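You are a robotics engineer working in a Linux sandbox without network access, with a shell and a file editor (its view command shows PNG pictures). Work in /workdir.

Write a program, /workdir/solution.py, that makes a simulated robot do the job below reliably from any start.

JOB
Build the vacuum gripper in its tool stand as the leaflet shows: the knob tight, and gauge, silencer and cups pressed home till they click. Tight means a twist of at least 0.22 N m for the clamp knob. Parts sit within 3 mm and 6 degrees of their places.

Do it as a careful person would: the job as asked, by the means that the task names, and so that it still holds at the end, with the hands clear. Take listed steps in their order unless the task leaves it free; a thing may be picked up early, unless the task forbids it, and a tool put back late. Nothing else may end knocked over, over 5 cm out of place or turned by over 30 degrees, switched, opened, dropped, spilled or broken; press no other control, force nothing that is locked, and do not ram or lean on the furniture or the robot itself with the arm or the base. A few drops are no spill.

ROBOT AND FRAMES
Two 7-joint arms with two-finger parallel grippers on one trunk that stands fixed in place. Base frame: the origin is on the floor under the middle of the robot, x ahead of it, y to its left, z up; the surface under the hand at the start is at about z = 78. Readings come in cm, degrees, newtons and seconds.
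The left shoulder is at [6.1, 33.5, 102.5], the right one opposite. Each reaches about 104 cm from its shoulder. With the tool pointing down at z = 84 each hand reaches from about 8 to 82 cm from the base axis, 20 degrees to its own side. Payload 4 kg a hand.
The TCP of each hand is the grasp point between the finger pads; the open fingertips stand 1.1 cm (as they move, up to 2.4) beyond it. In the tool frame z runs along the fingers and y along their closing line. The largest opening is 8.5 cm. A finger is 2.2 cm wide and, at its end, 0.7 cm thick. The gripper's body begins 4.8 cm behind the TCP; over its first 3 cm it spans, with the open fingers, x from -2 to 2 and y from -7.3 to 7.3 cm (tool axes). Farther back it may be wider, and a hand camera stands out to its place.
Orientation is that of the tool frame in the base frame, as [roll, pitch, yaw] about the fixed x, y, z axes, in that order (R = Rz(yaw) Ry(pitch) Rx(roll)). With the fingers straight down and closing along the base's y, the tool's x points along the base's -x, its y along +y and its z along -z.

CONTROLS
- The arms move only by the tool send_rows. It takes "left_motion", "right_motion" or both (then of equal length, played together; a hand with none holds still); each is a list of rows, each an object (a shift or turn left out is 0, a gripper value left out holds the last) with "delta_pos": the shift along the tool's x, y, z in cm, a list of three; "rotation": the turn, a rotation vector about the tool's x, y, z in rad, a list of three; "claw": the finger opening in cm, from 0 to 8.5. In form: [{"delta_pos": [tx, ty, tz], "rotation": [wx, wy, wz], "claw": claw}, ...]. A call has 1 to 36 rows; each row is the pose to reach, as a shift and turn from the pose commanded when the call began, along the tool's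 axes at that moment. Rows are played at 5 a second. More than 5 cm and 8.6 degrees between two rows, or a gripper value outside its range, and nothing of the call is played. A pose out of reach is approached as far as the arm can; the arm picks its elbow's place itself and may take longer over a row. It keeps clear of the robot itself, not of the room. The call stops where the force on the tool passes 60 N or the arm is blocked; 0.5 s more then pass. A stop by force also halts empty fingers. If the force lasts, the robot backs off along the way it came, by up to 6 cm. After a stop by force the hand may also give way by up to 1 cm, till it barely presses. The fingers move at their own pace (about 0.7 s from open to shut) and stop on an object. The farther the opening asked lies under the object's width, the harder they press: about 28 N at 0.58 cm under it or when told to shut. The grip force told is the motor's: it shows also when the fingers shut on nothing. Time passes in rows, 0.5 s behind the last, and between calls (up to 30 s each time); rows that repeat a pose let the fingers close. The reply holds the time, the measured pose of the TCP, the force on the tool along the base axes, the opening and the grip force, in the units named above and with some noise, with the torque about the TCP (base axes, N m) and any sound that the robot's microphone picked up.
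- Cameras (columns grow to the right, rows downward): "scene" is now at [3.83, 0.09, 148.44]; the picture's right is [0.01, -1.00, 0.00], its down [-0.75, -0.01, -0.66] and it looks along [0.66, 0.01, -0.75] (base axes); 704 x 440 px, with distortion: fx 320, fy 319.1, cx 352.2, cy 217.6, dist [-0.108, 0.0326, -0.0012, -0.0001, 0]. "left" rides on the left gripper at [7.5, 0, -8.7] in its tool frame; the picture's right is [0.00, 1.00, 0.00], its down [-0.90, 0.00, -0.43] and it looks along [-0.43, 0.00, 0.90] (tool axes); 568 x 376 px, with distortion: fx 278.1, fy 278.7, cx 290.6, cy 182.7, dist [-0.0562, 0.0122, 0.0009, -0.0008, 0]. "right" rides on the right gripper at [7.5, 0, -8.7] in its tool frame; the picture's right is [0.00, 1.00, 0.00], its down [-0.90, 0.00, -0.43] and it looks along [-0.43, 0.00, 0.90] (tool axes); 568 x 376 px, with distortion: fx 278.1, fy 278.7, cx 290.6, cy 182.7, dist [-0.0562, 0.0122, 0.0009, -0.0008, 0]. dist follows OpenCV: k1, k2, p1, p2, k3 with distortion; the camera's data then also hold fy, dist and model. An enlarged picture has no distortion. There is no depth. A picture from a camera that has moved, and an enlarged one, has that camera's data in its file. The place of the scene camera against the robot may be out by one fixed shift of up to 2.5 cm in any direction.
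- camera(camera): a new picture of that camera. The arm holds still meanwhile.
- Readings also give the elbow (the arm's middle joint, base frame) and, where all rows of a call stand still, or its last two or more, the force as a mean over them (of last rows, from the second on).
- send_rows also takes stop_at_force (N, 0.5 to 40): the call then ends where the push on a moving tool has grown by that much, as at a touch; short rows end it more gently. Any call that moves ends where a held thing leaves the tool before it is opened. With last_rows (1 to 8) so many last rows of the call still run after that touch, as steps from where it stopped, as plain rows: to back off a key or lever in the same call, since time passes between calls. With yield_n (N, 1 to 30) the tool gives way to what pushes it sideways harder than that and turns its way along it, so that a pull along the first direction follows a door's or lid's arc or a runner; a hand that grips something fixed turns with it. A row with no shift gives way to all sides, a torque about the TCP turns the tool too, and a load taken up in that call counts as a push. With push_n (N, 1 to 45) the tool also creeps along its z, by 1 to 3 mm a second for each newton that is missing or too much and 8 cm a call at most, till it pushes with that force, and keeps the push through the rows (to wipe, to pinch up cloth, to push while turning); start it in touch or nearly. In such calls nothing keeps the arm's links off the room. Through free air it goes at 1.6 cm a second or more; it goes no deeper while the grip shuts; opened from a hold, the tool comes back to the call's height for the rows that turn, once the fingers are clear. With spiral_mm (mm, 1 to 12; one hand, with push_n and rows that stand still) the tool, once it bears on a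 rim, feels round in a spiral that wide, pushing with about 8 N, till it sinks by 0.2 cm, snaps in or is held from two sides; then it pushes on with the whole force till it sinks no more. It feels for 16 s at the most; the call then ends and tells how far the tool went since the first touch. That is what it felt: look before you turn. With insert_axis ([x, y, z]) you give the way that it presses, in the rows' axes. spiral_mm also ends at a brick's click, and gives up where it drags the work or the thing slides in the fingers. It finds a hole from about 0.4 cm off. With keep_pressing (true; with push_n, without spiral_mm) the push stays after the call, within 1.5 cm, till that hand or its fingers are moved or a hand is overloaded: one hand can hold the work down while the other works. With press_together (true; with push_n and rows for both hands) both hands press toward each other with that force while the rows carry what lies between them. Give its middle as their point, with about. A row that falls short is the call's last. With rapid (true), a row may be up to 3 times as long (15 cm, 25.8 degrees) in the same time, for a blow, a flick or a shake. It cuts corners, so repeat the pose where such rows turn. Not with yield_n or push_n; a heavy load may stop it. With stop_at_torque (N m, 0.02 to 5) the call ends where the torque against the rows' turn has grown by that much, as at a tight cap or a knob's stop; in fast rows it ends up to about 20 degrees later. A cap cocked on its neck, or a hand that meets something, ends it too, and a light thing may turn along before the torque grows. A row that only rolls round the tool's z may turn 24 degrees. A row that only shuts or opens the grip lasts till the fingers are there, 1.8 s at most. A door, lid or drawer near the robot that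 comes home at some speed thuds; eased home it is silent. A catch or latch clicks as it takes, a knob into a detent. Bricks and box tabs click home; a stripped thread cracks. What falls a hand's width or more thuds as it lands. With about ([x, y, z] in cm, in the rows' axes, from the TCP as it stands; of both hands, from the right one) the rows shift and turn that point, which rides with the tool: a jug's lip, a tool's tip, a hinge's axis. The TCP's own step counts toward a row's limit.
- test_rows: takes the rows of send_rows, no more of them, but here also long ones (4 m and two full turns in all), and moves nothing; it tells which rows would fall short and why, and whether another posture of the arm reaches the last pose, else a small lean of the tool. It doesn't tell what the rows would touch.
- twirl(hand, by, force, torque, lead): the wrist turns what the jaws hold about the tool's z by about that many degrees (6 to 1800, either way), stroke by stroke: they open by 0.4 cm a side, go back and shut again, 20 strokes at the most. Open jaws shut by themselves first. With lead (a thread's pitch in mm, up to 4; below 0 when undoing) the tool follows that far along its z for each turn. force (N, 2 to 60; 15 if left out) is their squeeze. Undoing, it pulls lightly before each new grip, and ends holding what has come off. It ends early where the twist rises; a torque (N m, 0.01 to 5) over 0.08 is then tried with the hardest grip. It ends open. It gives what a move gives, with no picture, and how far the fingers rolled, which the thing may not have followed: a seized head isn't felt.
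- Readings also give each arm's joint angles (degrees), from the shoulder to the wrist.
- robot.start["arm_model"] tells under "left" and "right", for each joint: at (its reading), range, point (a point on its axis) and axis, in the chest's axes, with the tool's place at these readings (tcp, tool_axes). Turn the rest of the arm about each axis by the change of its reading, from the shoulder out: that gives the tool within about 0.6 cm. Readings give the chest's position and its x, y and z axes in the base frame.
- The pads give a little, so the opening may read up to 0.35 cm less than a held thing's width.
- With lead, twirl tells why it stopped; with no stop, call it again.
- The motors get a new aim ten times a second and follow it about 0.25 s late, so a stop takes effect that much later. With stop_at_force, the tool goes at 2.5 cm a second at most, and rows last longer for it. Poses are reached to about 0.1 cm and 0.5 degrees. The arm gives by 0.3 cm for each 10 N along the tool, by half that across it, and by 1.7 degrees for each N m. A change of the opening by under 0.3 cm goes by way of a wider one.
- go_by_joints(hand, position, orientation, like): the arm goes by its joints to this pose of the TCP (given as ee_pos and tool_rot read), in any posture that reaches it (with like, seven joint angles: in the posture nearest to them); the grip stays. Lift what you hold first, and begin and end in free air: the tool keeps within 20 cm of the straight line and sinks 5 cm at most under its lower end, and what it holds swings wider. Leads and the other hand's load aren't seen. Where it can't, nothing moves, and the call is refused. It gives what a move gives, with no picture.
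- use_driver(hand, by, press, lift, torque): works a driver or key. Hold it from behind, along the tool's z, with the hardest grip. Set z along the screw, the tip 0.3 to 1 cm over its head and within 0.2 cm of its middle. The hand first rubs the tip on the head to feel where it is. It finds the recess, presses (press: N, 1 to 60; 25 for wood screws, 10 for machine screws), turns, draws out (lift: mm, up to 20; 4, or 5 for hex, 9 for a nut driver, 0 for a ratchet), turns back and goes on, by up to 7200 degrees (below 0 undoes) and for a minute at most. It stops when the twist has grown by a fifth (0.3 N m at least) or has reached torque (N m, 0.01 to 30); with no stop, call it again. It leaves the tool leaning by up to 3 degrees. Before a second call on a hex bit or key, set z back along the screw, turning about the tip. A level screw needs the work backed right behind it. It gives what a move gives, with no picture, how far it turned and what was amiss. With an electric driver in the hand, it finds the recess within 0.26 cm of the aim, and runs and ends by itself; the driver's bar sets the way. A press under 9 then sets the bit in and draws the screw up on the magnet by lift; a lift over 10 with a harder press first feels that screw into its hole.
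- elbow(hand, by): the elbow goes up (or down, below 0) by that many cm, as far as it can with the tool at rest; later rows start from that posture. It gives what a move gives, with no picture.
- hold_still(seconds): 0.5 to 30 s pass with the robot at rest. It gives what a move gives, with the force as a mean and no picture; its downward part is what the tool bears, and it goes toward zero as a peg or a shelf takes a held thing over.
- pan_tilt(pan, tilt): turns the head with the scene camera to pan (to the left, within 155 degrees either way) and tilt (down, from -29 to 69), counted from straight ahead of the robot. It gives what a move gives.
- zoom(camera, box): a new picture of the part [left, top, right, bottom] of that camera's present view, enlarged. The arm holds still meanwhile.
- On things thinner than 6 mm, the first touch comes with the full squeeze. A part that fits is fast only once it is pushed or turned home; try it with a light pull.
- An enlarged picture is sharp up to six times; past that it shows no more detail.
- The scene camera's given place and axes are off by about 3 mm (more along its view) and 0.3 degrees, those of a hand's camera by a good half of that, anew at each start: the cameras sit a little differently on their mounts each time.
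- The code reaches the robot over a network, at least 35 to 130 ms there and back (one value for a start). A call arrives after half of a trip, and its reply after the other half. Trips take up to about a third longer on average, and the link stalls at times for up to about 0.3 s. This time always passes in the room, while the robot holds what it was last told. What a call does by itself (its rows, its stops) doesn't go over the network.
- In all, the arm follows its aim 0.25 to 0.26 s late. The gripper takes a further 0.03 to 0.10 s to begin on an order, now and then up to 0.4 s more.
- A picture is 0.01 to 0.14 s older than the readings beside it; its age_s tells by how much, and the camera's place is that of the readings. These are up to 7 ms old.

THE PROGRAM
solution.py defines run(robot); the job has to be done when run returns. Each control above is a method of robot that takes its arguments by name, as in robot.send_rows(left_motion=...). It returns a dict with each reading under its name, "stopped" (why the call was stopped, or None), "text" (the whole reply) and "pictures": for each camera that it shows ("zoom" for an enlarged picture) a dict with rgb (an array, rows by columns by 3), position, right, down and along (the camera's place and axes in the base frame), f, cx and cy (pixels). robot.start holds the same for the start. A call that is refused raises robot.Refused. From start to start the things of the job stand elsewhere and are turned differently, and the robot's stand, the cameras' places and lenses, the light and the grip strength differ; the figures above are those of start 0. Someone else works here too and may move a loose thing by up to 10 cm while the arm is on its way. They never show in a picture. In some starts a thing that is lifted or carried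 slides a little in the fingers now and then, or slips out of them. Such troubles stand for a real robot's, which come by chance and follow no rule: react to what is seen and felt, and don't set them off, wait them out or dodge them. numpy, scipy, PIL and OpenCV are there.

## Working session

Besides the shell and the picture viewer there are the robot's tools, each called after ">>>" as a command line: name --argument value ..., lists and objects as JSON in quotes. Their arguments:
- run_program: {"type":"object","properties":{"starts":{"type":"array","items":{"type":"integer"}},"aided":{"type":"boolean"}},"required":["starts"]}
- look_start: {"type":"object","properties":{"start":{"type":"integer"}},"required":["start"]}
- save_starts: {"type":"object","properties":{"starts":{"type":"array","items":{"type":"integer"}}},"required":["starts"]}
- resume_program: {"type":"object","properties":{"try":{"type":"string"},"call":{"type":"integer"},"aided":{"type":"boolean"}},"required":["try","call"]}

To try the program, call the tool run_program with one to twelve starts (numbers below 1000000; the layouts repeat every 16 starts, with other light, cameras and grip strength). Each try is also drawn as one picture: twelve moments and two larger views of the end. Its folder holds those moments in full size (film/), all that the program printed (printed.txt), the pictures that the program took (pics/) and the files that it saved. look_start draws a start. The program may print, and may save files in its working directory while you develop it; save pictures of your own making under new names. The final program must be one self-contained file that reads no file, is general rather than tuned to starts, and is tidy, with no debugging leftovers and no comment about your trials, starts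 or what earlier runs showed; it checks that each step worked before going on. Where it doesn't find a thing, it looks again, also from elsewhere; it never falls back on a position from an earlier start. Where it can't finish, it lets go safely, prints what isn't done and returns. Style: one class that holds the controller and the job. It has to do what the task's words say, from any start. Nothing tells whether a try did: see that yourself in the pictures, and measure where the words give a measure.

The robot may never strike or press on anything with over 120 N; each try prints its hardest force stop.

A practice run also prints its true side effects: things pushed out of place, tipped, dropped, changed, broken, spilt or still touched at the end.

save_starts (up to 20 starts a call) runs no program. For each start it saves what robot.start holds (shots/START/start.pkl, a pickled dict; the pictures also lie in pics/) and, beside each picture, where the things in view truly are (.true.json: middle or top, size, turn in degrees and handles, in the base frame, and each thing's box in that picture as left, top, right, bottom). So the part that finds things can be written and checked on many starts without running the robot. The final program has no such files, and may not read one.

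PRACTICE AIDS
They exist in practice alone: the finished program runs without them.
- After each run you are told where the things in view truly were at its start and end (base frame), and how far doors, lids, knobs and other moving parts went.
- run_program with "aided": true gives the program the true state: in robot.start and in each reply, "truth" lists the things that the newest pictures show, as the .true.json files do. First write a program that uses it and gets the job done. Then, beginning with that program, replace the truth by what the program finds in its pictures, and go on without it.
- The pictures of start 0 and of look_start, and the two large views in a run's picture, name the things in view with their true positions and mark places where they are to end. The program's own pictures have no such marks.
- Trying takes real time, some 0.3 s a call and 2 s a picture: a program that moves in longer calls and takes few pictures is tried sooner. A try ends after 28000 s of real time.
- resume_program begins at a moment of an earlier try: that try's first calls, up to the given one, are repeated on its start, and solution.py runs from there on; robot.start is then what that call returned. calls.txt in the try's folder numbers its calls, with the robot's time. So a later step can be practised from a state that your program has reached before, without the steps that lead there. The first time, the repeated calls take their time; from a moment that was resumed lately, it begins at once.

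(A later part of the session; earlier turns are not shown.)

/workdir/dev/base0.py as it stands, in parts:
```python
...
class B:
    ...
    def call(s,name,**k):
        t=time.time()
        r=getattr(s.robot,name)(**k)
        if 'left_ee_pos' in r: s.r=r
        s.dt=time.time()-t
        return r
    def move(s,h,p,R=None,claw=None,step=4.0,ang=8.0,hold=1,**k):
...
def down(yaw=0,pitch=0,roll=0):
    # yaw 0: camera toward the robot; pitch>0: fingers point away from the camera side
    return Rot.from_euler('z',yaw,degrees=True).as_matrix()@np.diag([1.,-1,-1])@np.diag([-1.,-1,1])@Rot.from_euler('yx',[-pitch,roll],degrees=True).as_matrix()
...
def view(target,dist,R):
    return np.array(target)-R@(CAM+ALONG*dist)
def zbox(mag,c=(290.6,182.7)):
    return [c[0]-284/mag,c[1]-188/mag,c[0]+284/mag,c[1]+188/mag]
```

View /workdir/pics/m0.png

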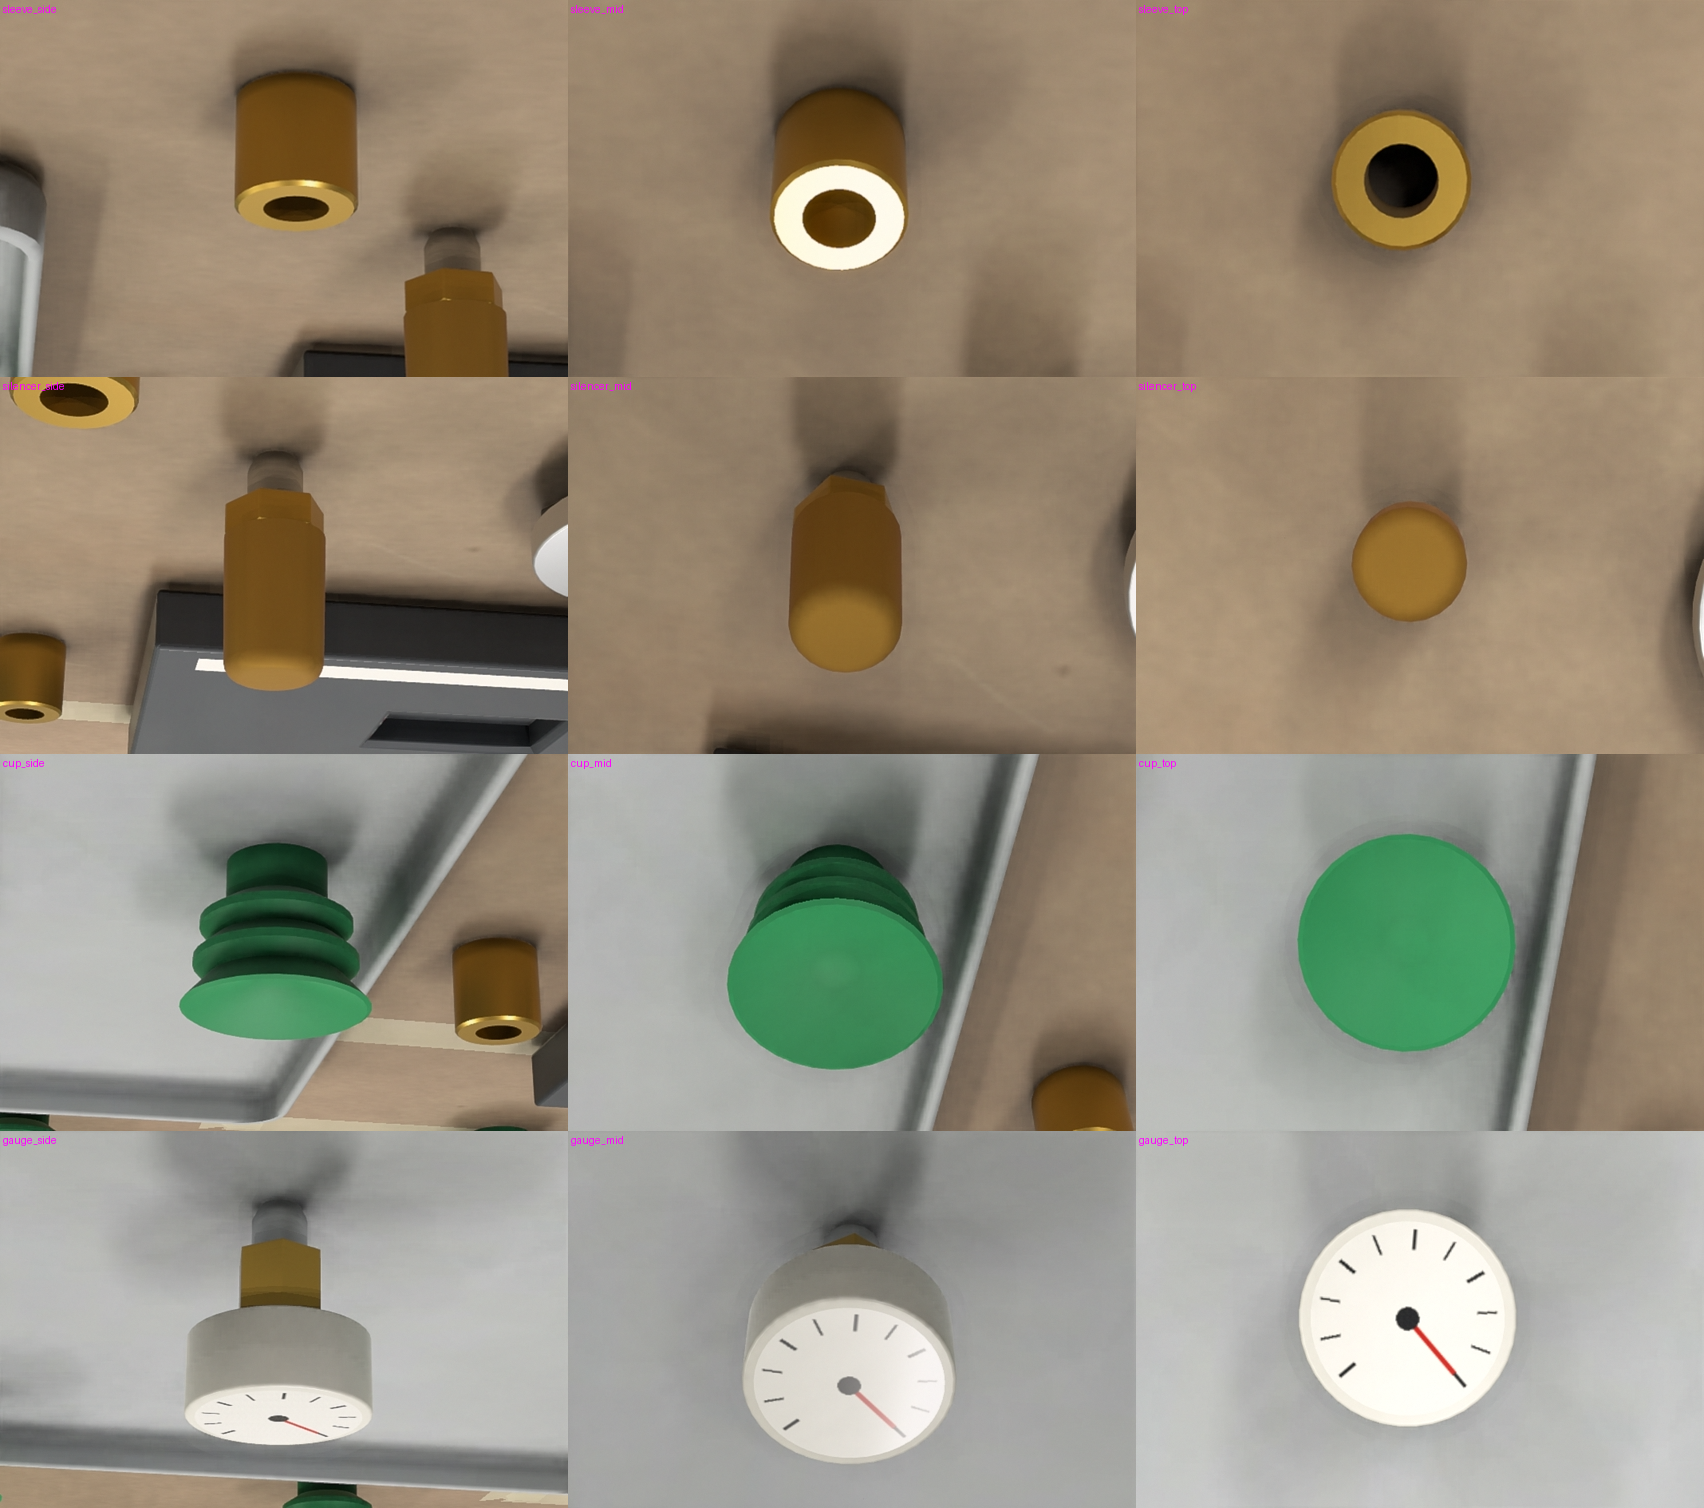

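View /workdir/pics/m1.png

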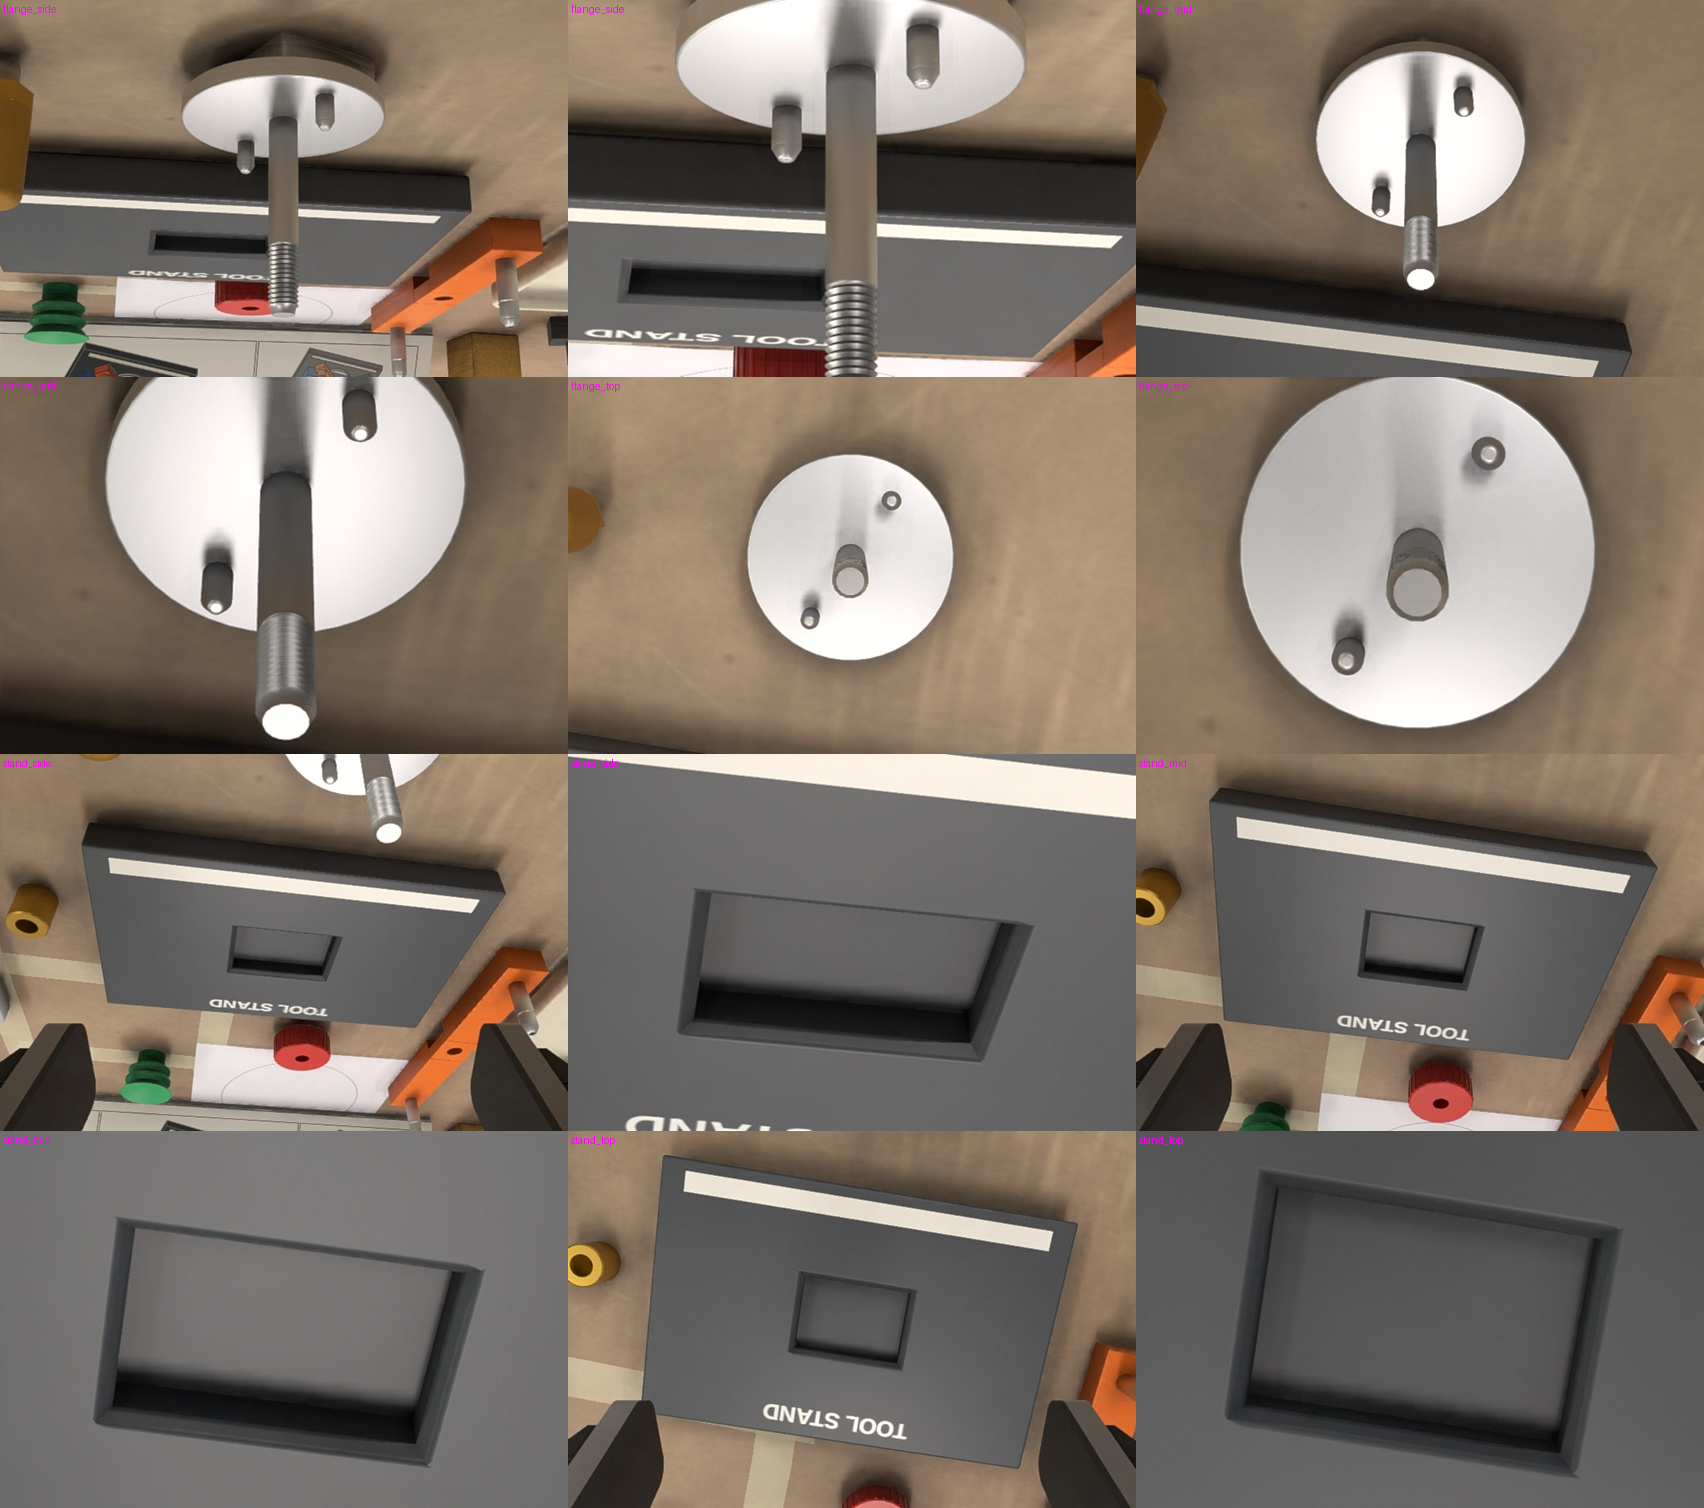

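View /workdir/pics/m2.png

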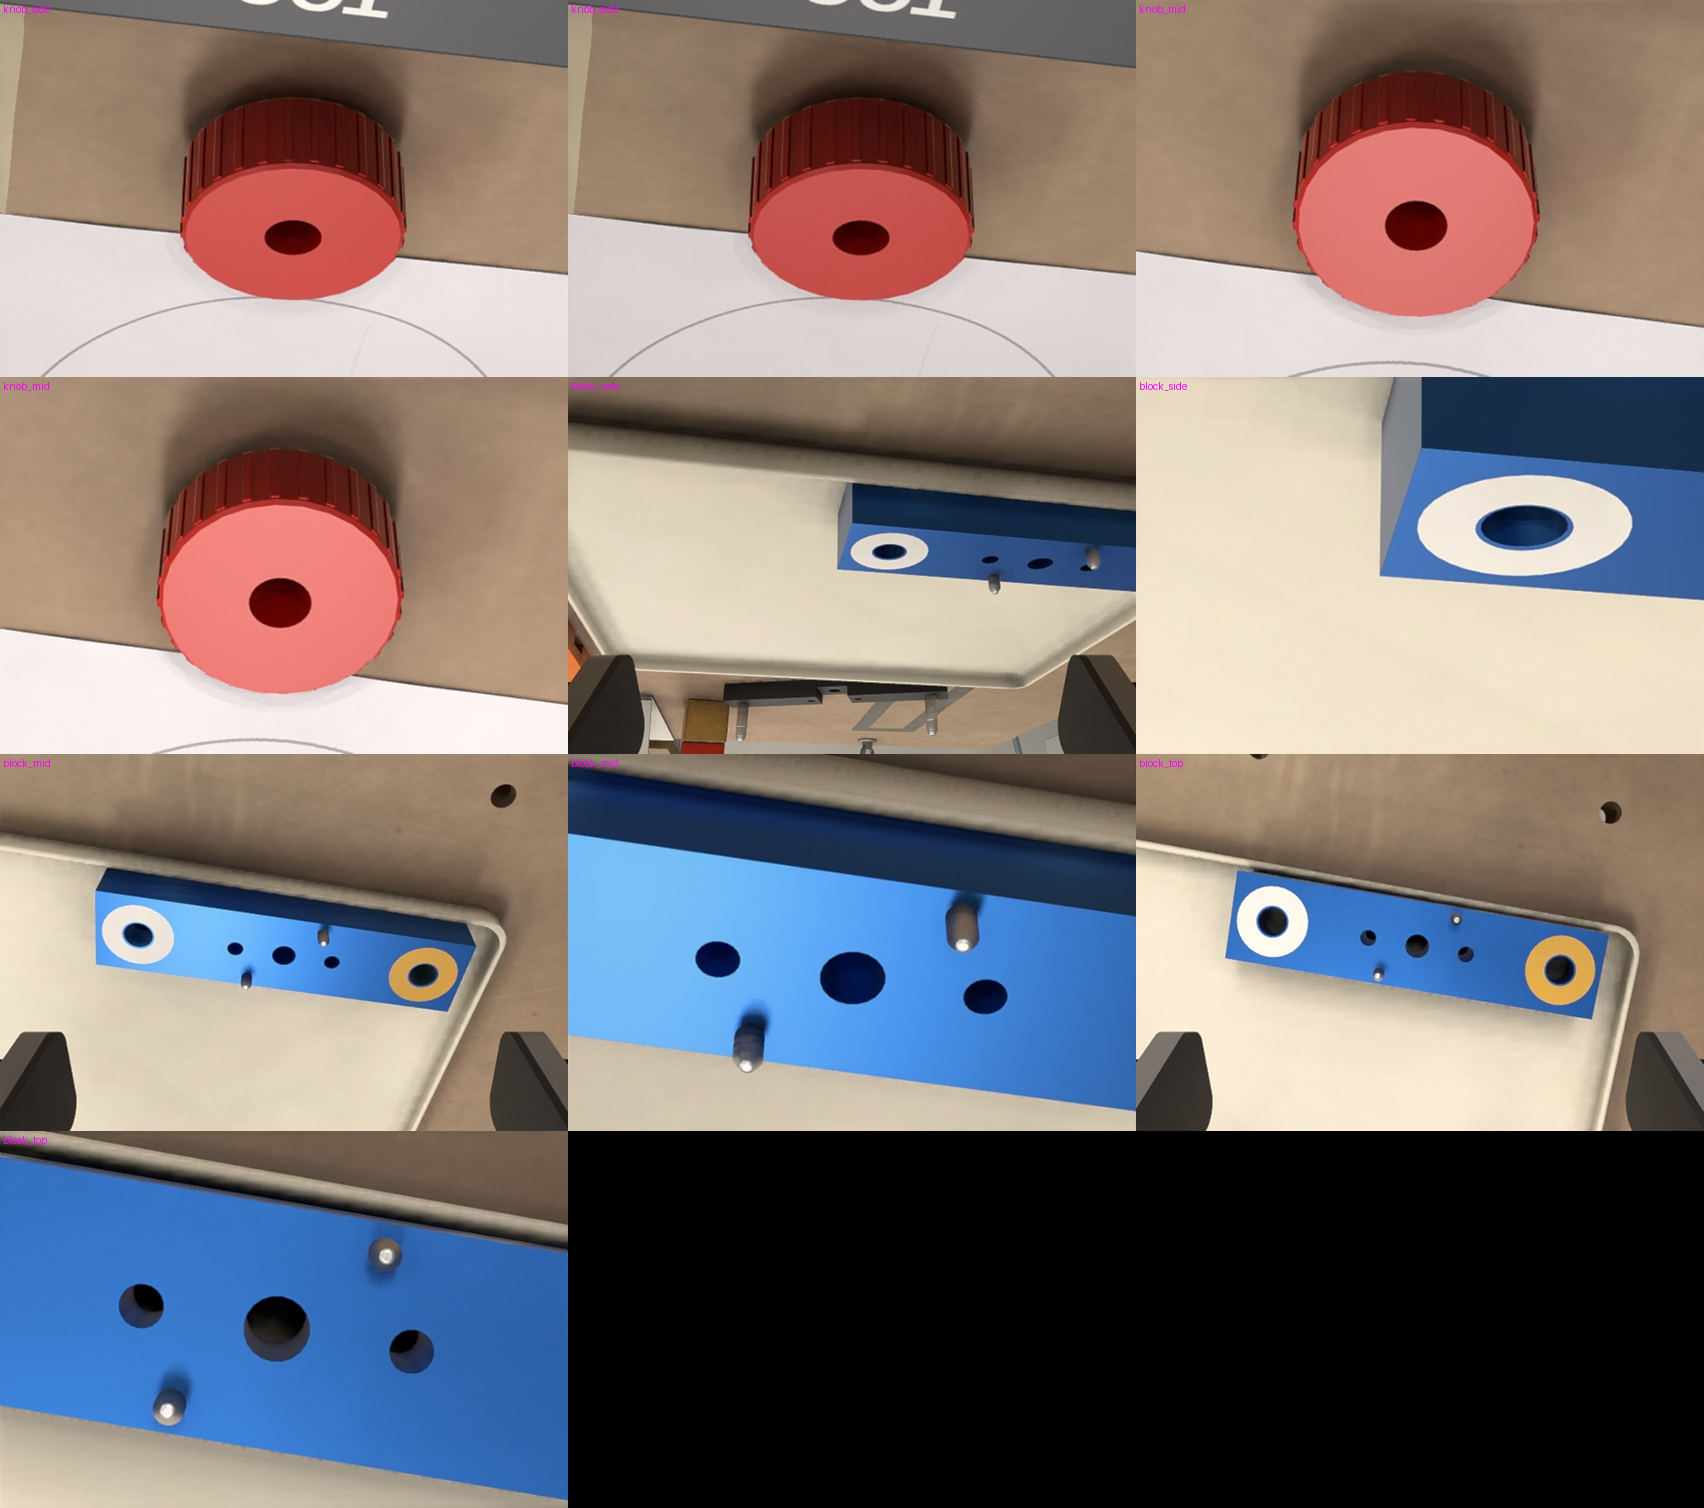

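```bash
cd /workdir
cat > dev/e3.py <<'EOF'
def run(robot):
    b=B(robot)
    T={}
    for t in robot.start['truth']: T.setdefault(t['name'].split()[-1] if 'arm' not in t['name'] else t['name'].split()[0],[]).append(t)
    shots=[]
    def snap(h,name,box):
        r=b.call('zoom',camera=h,box=box)
        shots.append(dict(name=name,hand=h,pic=r['pictures']['zoom'],r={k:v for k,v in b.r.items() if k!='pictures'}))
    def shoot(h,name,tgt,dist,R,mags,c=(290.6,182.7)):
        p=view(tgt,dist,R)
        b.move(h,p,R,hold=2)
        print(name, b.r[h+'_joint angles'], b.r[h+'_elbow'])
        for m in mags: snap(h,name,zbox(m,c))
    def near(n,xy): return min((np.array(t['centre']) for t in T[n]),key=lambda c:np.hypot(*(c[:2]-xy)))
    # survey
    for h,y in (('left',27),('right',-22)):
        for dx,dy in ((0,0),(0,7),(7,0)):
            b.move(h,[50+dx,y+dy,116],down(0,12),hold=2)
            print(b.r[h+'_joint angles'])
            snap(h,'survey',[0,25,290,217]); snap(h,'survey',[278,25,568,217]); snap(h,'wide',[0,0,568,376])
    b.move('right',[40,-38,108],down(0))
    c=near('stand',(0,0))
    for yaw,pitch in ((0,10),(50,-15),(110,0),(170,15),(230,0)):
        shoot('left','stand',c+[0,0,0.8],24,down(yaw,pitch),[2.0])
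        if yaw in(50,110,230):
            shoot('left','flange',near('flange',(0,0)),22,down(yaw,pitch+10),[3.3])
    b.move('left',[55,15,100],down(110))
    for n in ('orange','black','block'):
        c=near(n,(0,0))
        for yaw,pitch in ((100,15),(40,0),(10,25)):
            if n=='black' and yaw>50: continue
            if n=='black': pitch+=15
            shoot('left',n,c,24,down(yaw,pitch),[2.0])
            snap('left',n,zbox(4.5,(290.6+(60 if n=='black' or (n=='orange')==(yaw>50) else 0),182.7)))
    b.move('left',[40,38,108],down(30))
    for w in (8.5,6,4,3,2,0.8,0):
        b.move('left',[40,38,108],down(30),claw=w,hold=4); snap('left','fingers',[0,0,568,376])
        r=b.call('zoom',camera='scene',box=[100,100,400,300])
    c=near('stand',(0,0))
    b.move('right',[50,-10,104],down(0))
    for yaw,pitch in ((0,10),(-50,-15),(-110,0),(-170,15),(-230,0)):
        shoot('right','stand',c+[0,0,0.8],24,down(yaw,pitch),[2.0])
    b.move('right',[50,-10,104],down(-120))
    for n,xy,m in (('sleeve',(46,-8),6),('silencer',(51,-4),5),('cup',(58,-14),5),('gauge',(58,-23),5)):
        shoot('right',n,near(n,xy),20,down(-90,20),[m])
    pickle.dump(shots,open('shots.pkl','wb'))
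EOF
cat dev/base0.py dev/e3.py > solution.py
```

```text
(no output)
```

>>> run_program --starts '[6]' --aided true

```text
start 6: the program ran to its end; ended at 94 s after 108 calls; force stops 0; side effects: none; picture: runs/005_start6/film.png
truly, at the start (base frame, cm): tool stand middle [62.9, 2.7, 78.8], turned -89.0 degrees; tool flange middle [51.1, 3.3, 81.4], turned -24.0 degrees; ejector block middle [51.1, 36.4, 79.9], turned 90.0 degrees; black cross arm middle [77.9, 32.8, 80.1], turned 110.0 degrees; orange cross arm middle [70.8, 14.7, 80.1], turned -1.0 degrees; spacer sleeve middle [46.6, -8.0, 78.9], turned 180.0 degrees; spacer sleeve middle [62.5, -8.6, 78.9], turned 72.0 degrees; spacer sleeve middle [57.3, -35.9, 79.3], turned -44.0 degrees; spacer sleeve middle [50.5, -33.6, 79.3], turned -40.0 degrees; clamp knob middle [72.3, 5.5, 78.9], turned 89.0 degrees; vacuum gauge middle [58.4, -23.1, 80.4], turned 96.0 degrees; bronze silencer middle [51.4, -4.3, 80.1], turned -123.0 degrees; suction cup middle [76.2, -18.6, 79.3], turned -43.0 degrees; suction cup middle [77.1, -3.7, 79.3], turned 159.0 degrees; suction cup middle [58.3, -14.0, 79.7], turned -71.0 degrees; suction cup middle [69.3, -29.6, 79.7], turned -30.0 degrees
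truly, at the end (base frame, cm): tool stand middle [62.9, 2.7, 78.8], turned -89.0 degrees; tool flange middle [51.1, 3.3, 81.4], turned -24.0 degrees; ejector block middle [51.1, 36.4, 79.9], turned 90.0 degrees; black cross arm middle [77.9, 32.8, 80.1], turned 110.0 degrees; orange cross arm middle [70.8, 14.7, 80.1], turned -1.0 degrees; spacer sleeve middle [46.6, -8.0, 78.9], turned 180.0 degrees; spacer sleeve middle [62.5, -8.6, 78.9], turned 72.0 degrees; spacer sleeve middle [57.3, -35.9, 79.3], turned -44.0 degrees; spacer sleeve middle [50.5, -33.6, 79.3], turned -40.0 degrees; clamp knob middle [72.3, 5.5, 78.9], turned 89.0 degrees; vacuum gauge middle [58.4, -23.1, 80.4], turned 96.0 degrees; bronze silencer middle [51.4, -4.3, 80.1], turned -123.0 degrees; suction cup middle [76.2, -18.6, 79.3], turned -43.0 degrees; suction cup middle [77.1, -3.7, 79.3], turned 159.0 degrees; suction cup middle [58.3, -14.0, 79.7], turned -71.0 degrees; suction cup middle [69.3, -29.6, 79.7], turned -30.0 degrees
[-0.2, -0.3, -0.9] w 6.05 0.1
move left [ 40  38 108] err [ 0.04  0.08 -0.09] [-0.15  0.26  0.  ] None dt 2.1 F [-0.2, -0.4, -0.7] w 4.02 0.0
move left [ 40  38 108] err [ 0.04 -0.02  0.04] [-0.07 -0.27 -0.  ] None dt 1.8 F [0.1, 0.8, -0.2] w 3.03 0.1
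move left [ 40  38 108] err [-0.06 -0.03 -0.08] [-0.15  0.26  0.  ] None dt 2.0 F [-0.7, 0.5, 0.3] w 2.03 0.0
move left [ 40  38 108] err [0.02 0.15 0.04] [0.22 0.01 0.  ] None dt 1.2 F [0.2, -0.1, 0.5] w 0.9 0.0
move left [ 40  38 108] err [-0.03 -0.06 -0.06] [0.22 0.01 0.  ] None dt 1.4 F [0.2, -0.8, 0.3] w 0.0 35.0
move right [ 50 -10 104] err [0.08 0.09 0.3 ] [-0. -0.  0.] None dt 2.3 F [0.1, 0.3, 0.0] w 8.5 0.0
move right [57.85  2.7  91.86] err [ 0.13 -0.04 -0.27] [ 0.2   0.2  -0.07] None dt 1.6 F [0.5, 0.7, 1.1] w 8.5 0.2
stand [17.8, 51.0, -44.0, 65.0, 42.5, 71.0, 119.2] [37.17, -23.83, 129.1]
move right [63.29  2.24 92.84] err [-0.15  0.09  0.24] [-0.09 -0.2   0.07] None dt 2.0 F [-0.3, 0.2, -0.4] w 8.5 0.1
stand [18.2, 66.1, -41.5, 24.4, 22.6, 96.2, 94.6] [42.79, -21.73, 119.64]
move right [63.87  5.37 92.55] err [0.03 0.07 0.02] [-0.15  0.16  0.2 ] None dt 4.2 F [0.7, -0.1, -0.2] w 8.5 0.1
stand [30.4, 67.2, -25.5, 16.6, 23.6, 97.9, 32.6] [39.74, -13.77, 119.21]
move right [68.91  3.76 91.37] err [-4.61  1.33  0.98] [  8.88 -10.95  51.85] None dt 2.8 F [0.3, 0.0, -0.6] w 8.5 0.0
stand [32.9, 73.5, -23.8, 1.1, 23.7, 107.0, 28.8] [40.2, -11.89, 114.85]
move right [64.73  0.52 92.55] err [ 0.04 -0.01  0.04] [0.08 0.06 0.3 ] None dt 6.6 F [0.0, 0.1, -0.6] w 8.5 0.0
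stand [26.5, 60.1, -13.0, 30.8, 11.2, 89.7, -82.8] [39.04, -17.22, 123.78]
move right [ 50 -10 104] err [-0.11 -0.13  0.02] [ 0.21 -0.24  0.1 ] None dt 4.1 F [-0.1, 0.5, -0.1] w 8.5 0.1
move right [46.6  -3.75 87.29] err [0.09 0.24 0.17] [-0.2   0.09 -0.33] None dt 2.4 F [-0.4, 0.2, -0.4] w 8.5 0.0
sleeve [25.5, 51.5, -38.9, 73.4, 40.3, 84.8, 21.1] [35.74, -19.79, 129.39]
move right [ 5.140e+01 -5.000e-02  8.849e+01] err [-0.05 -0.23 -0.17] [-0.  -0.   0.1] None dt 2.4 F [0.1, -0.3, 0.2] w 8.5 0.0
silencer [29.2, 57.2, -37.0, 57.1, 41.4, 92.0, 28.1] [36.89, -16.31, 125.39]
move right [58.3  -9.75 88.09] err [ 0.14  0.13 -0.  ] [-0.1 -0.   0.1] None dt 2.6 F [0.1, -0.1, -0.6] w 8.5 0.1
cup [18.2, 57.1, -37.1, 58.1, 44.5, 89.4, 37.9] [39.46, -22.51, 125.81]
move right [ 58.4  -18.85  88.79] err [-0.25 -0.23 -0.01] [-0.  -0.   0.1] None dt 2.8 F [0.3, -0.3, 0.4] w 8.5 0.1
gauge [7.2, 50.4, -37.0, 71.5, 44.3, 82.3, 41.1] [37.87, -29.64, 129.42]
```

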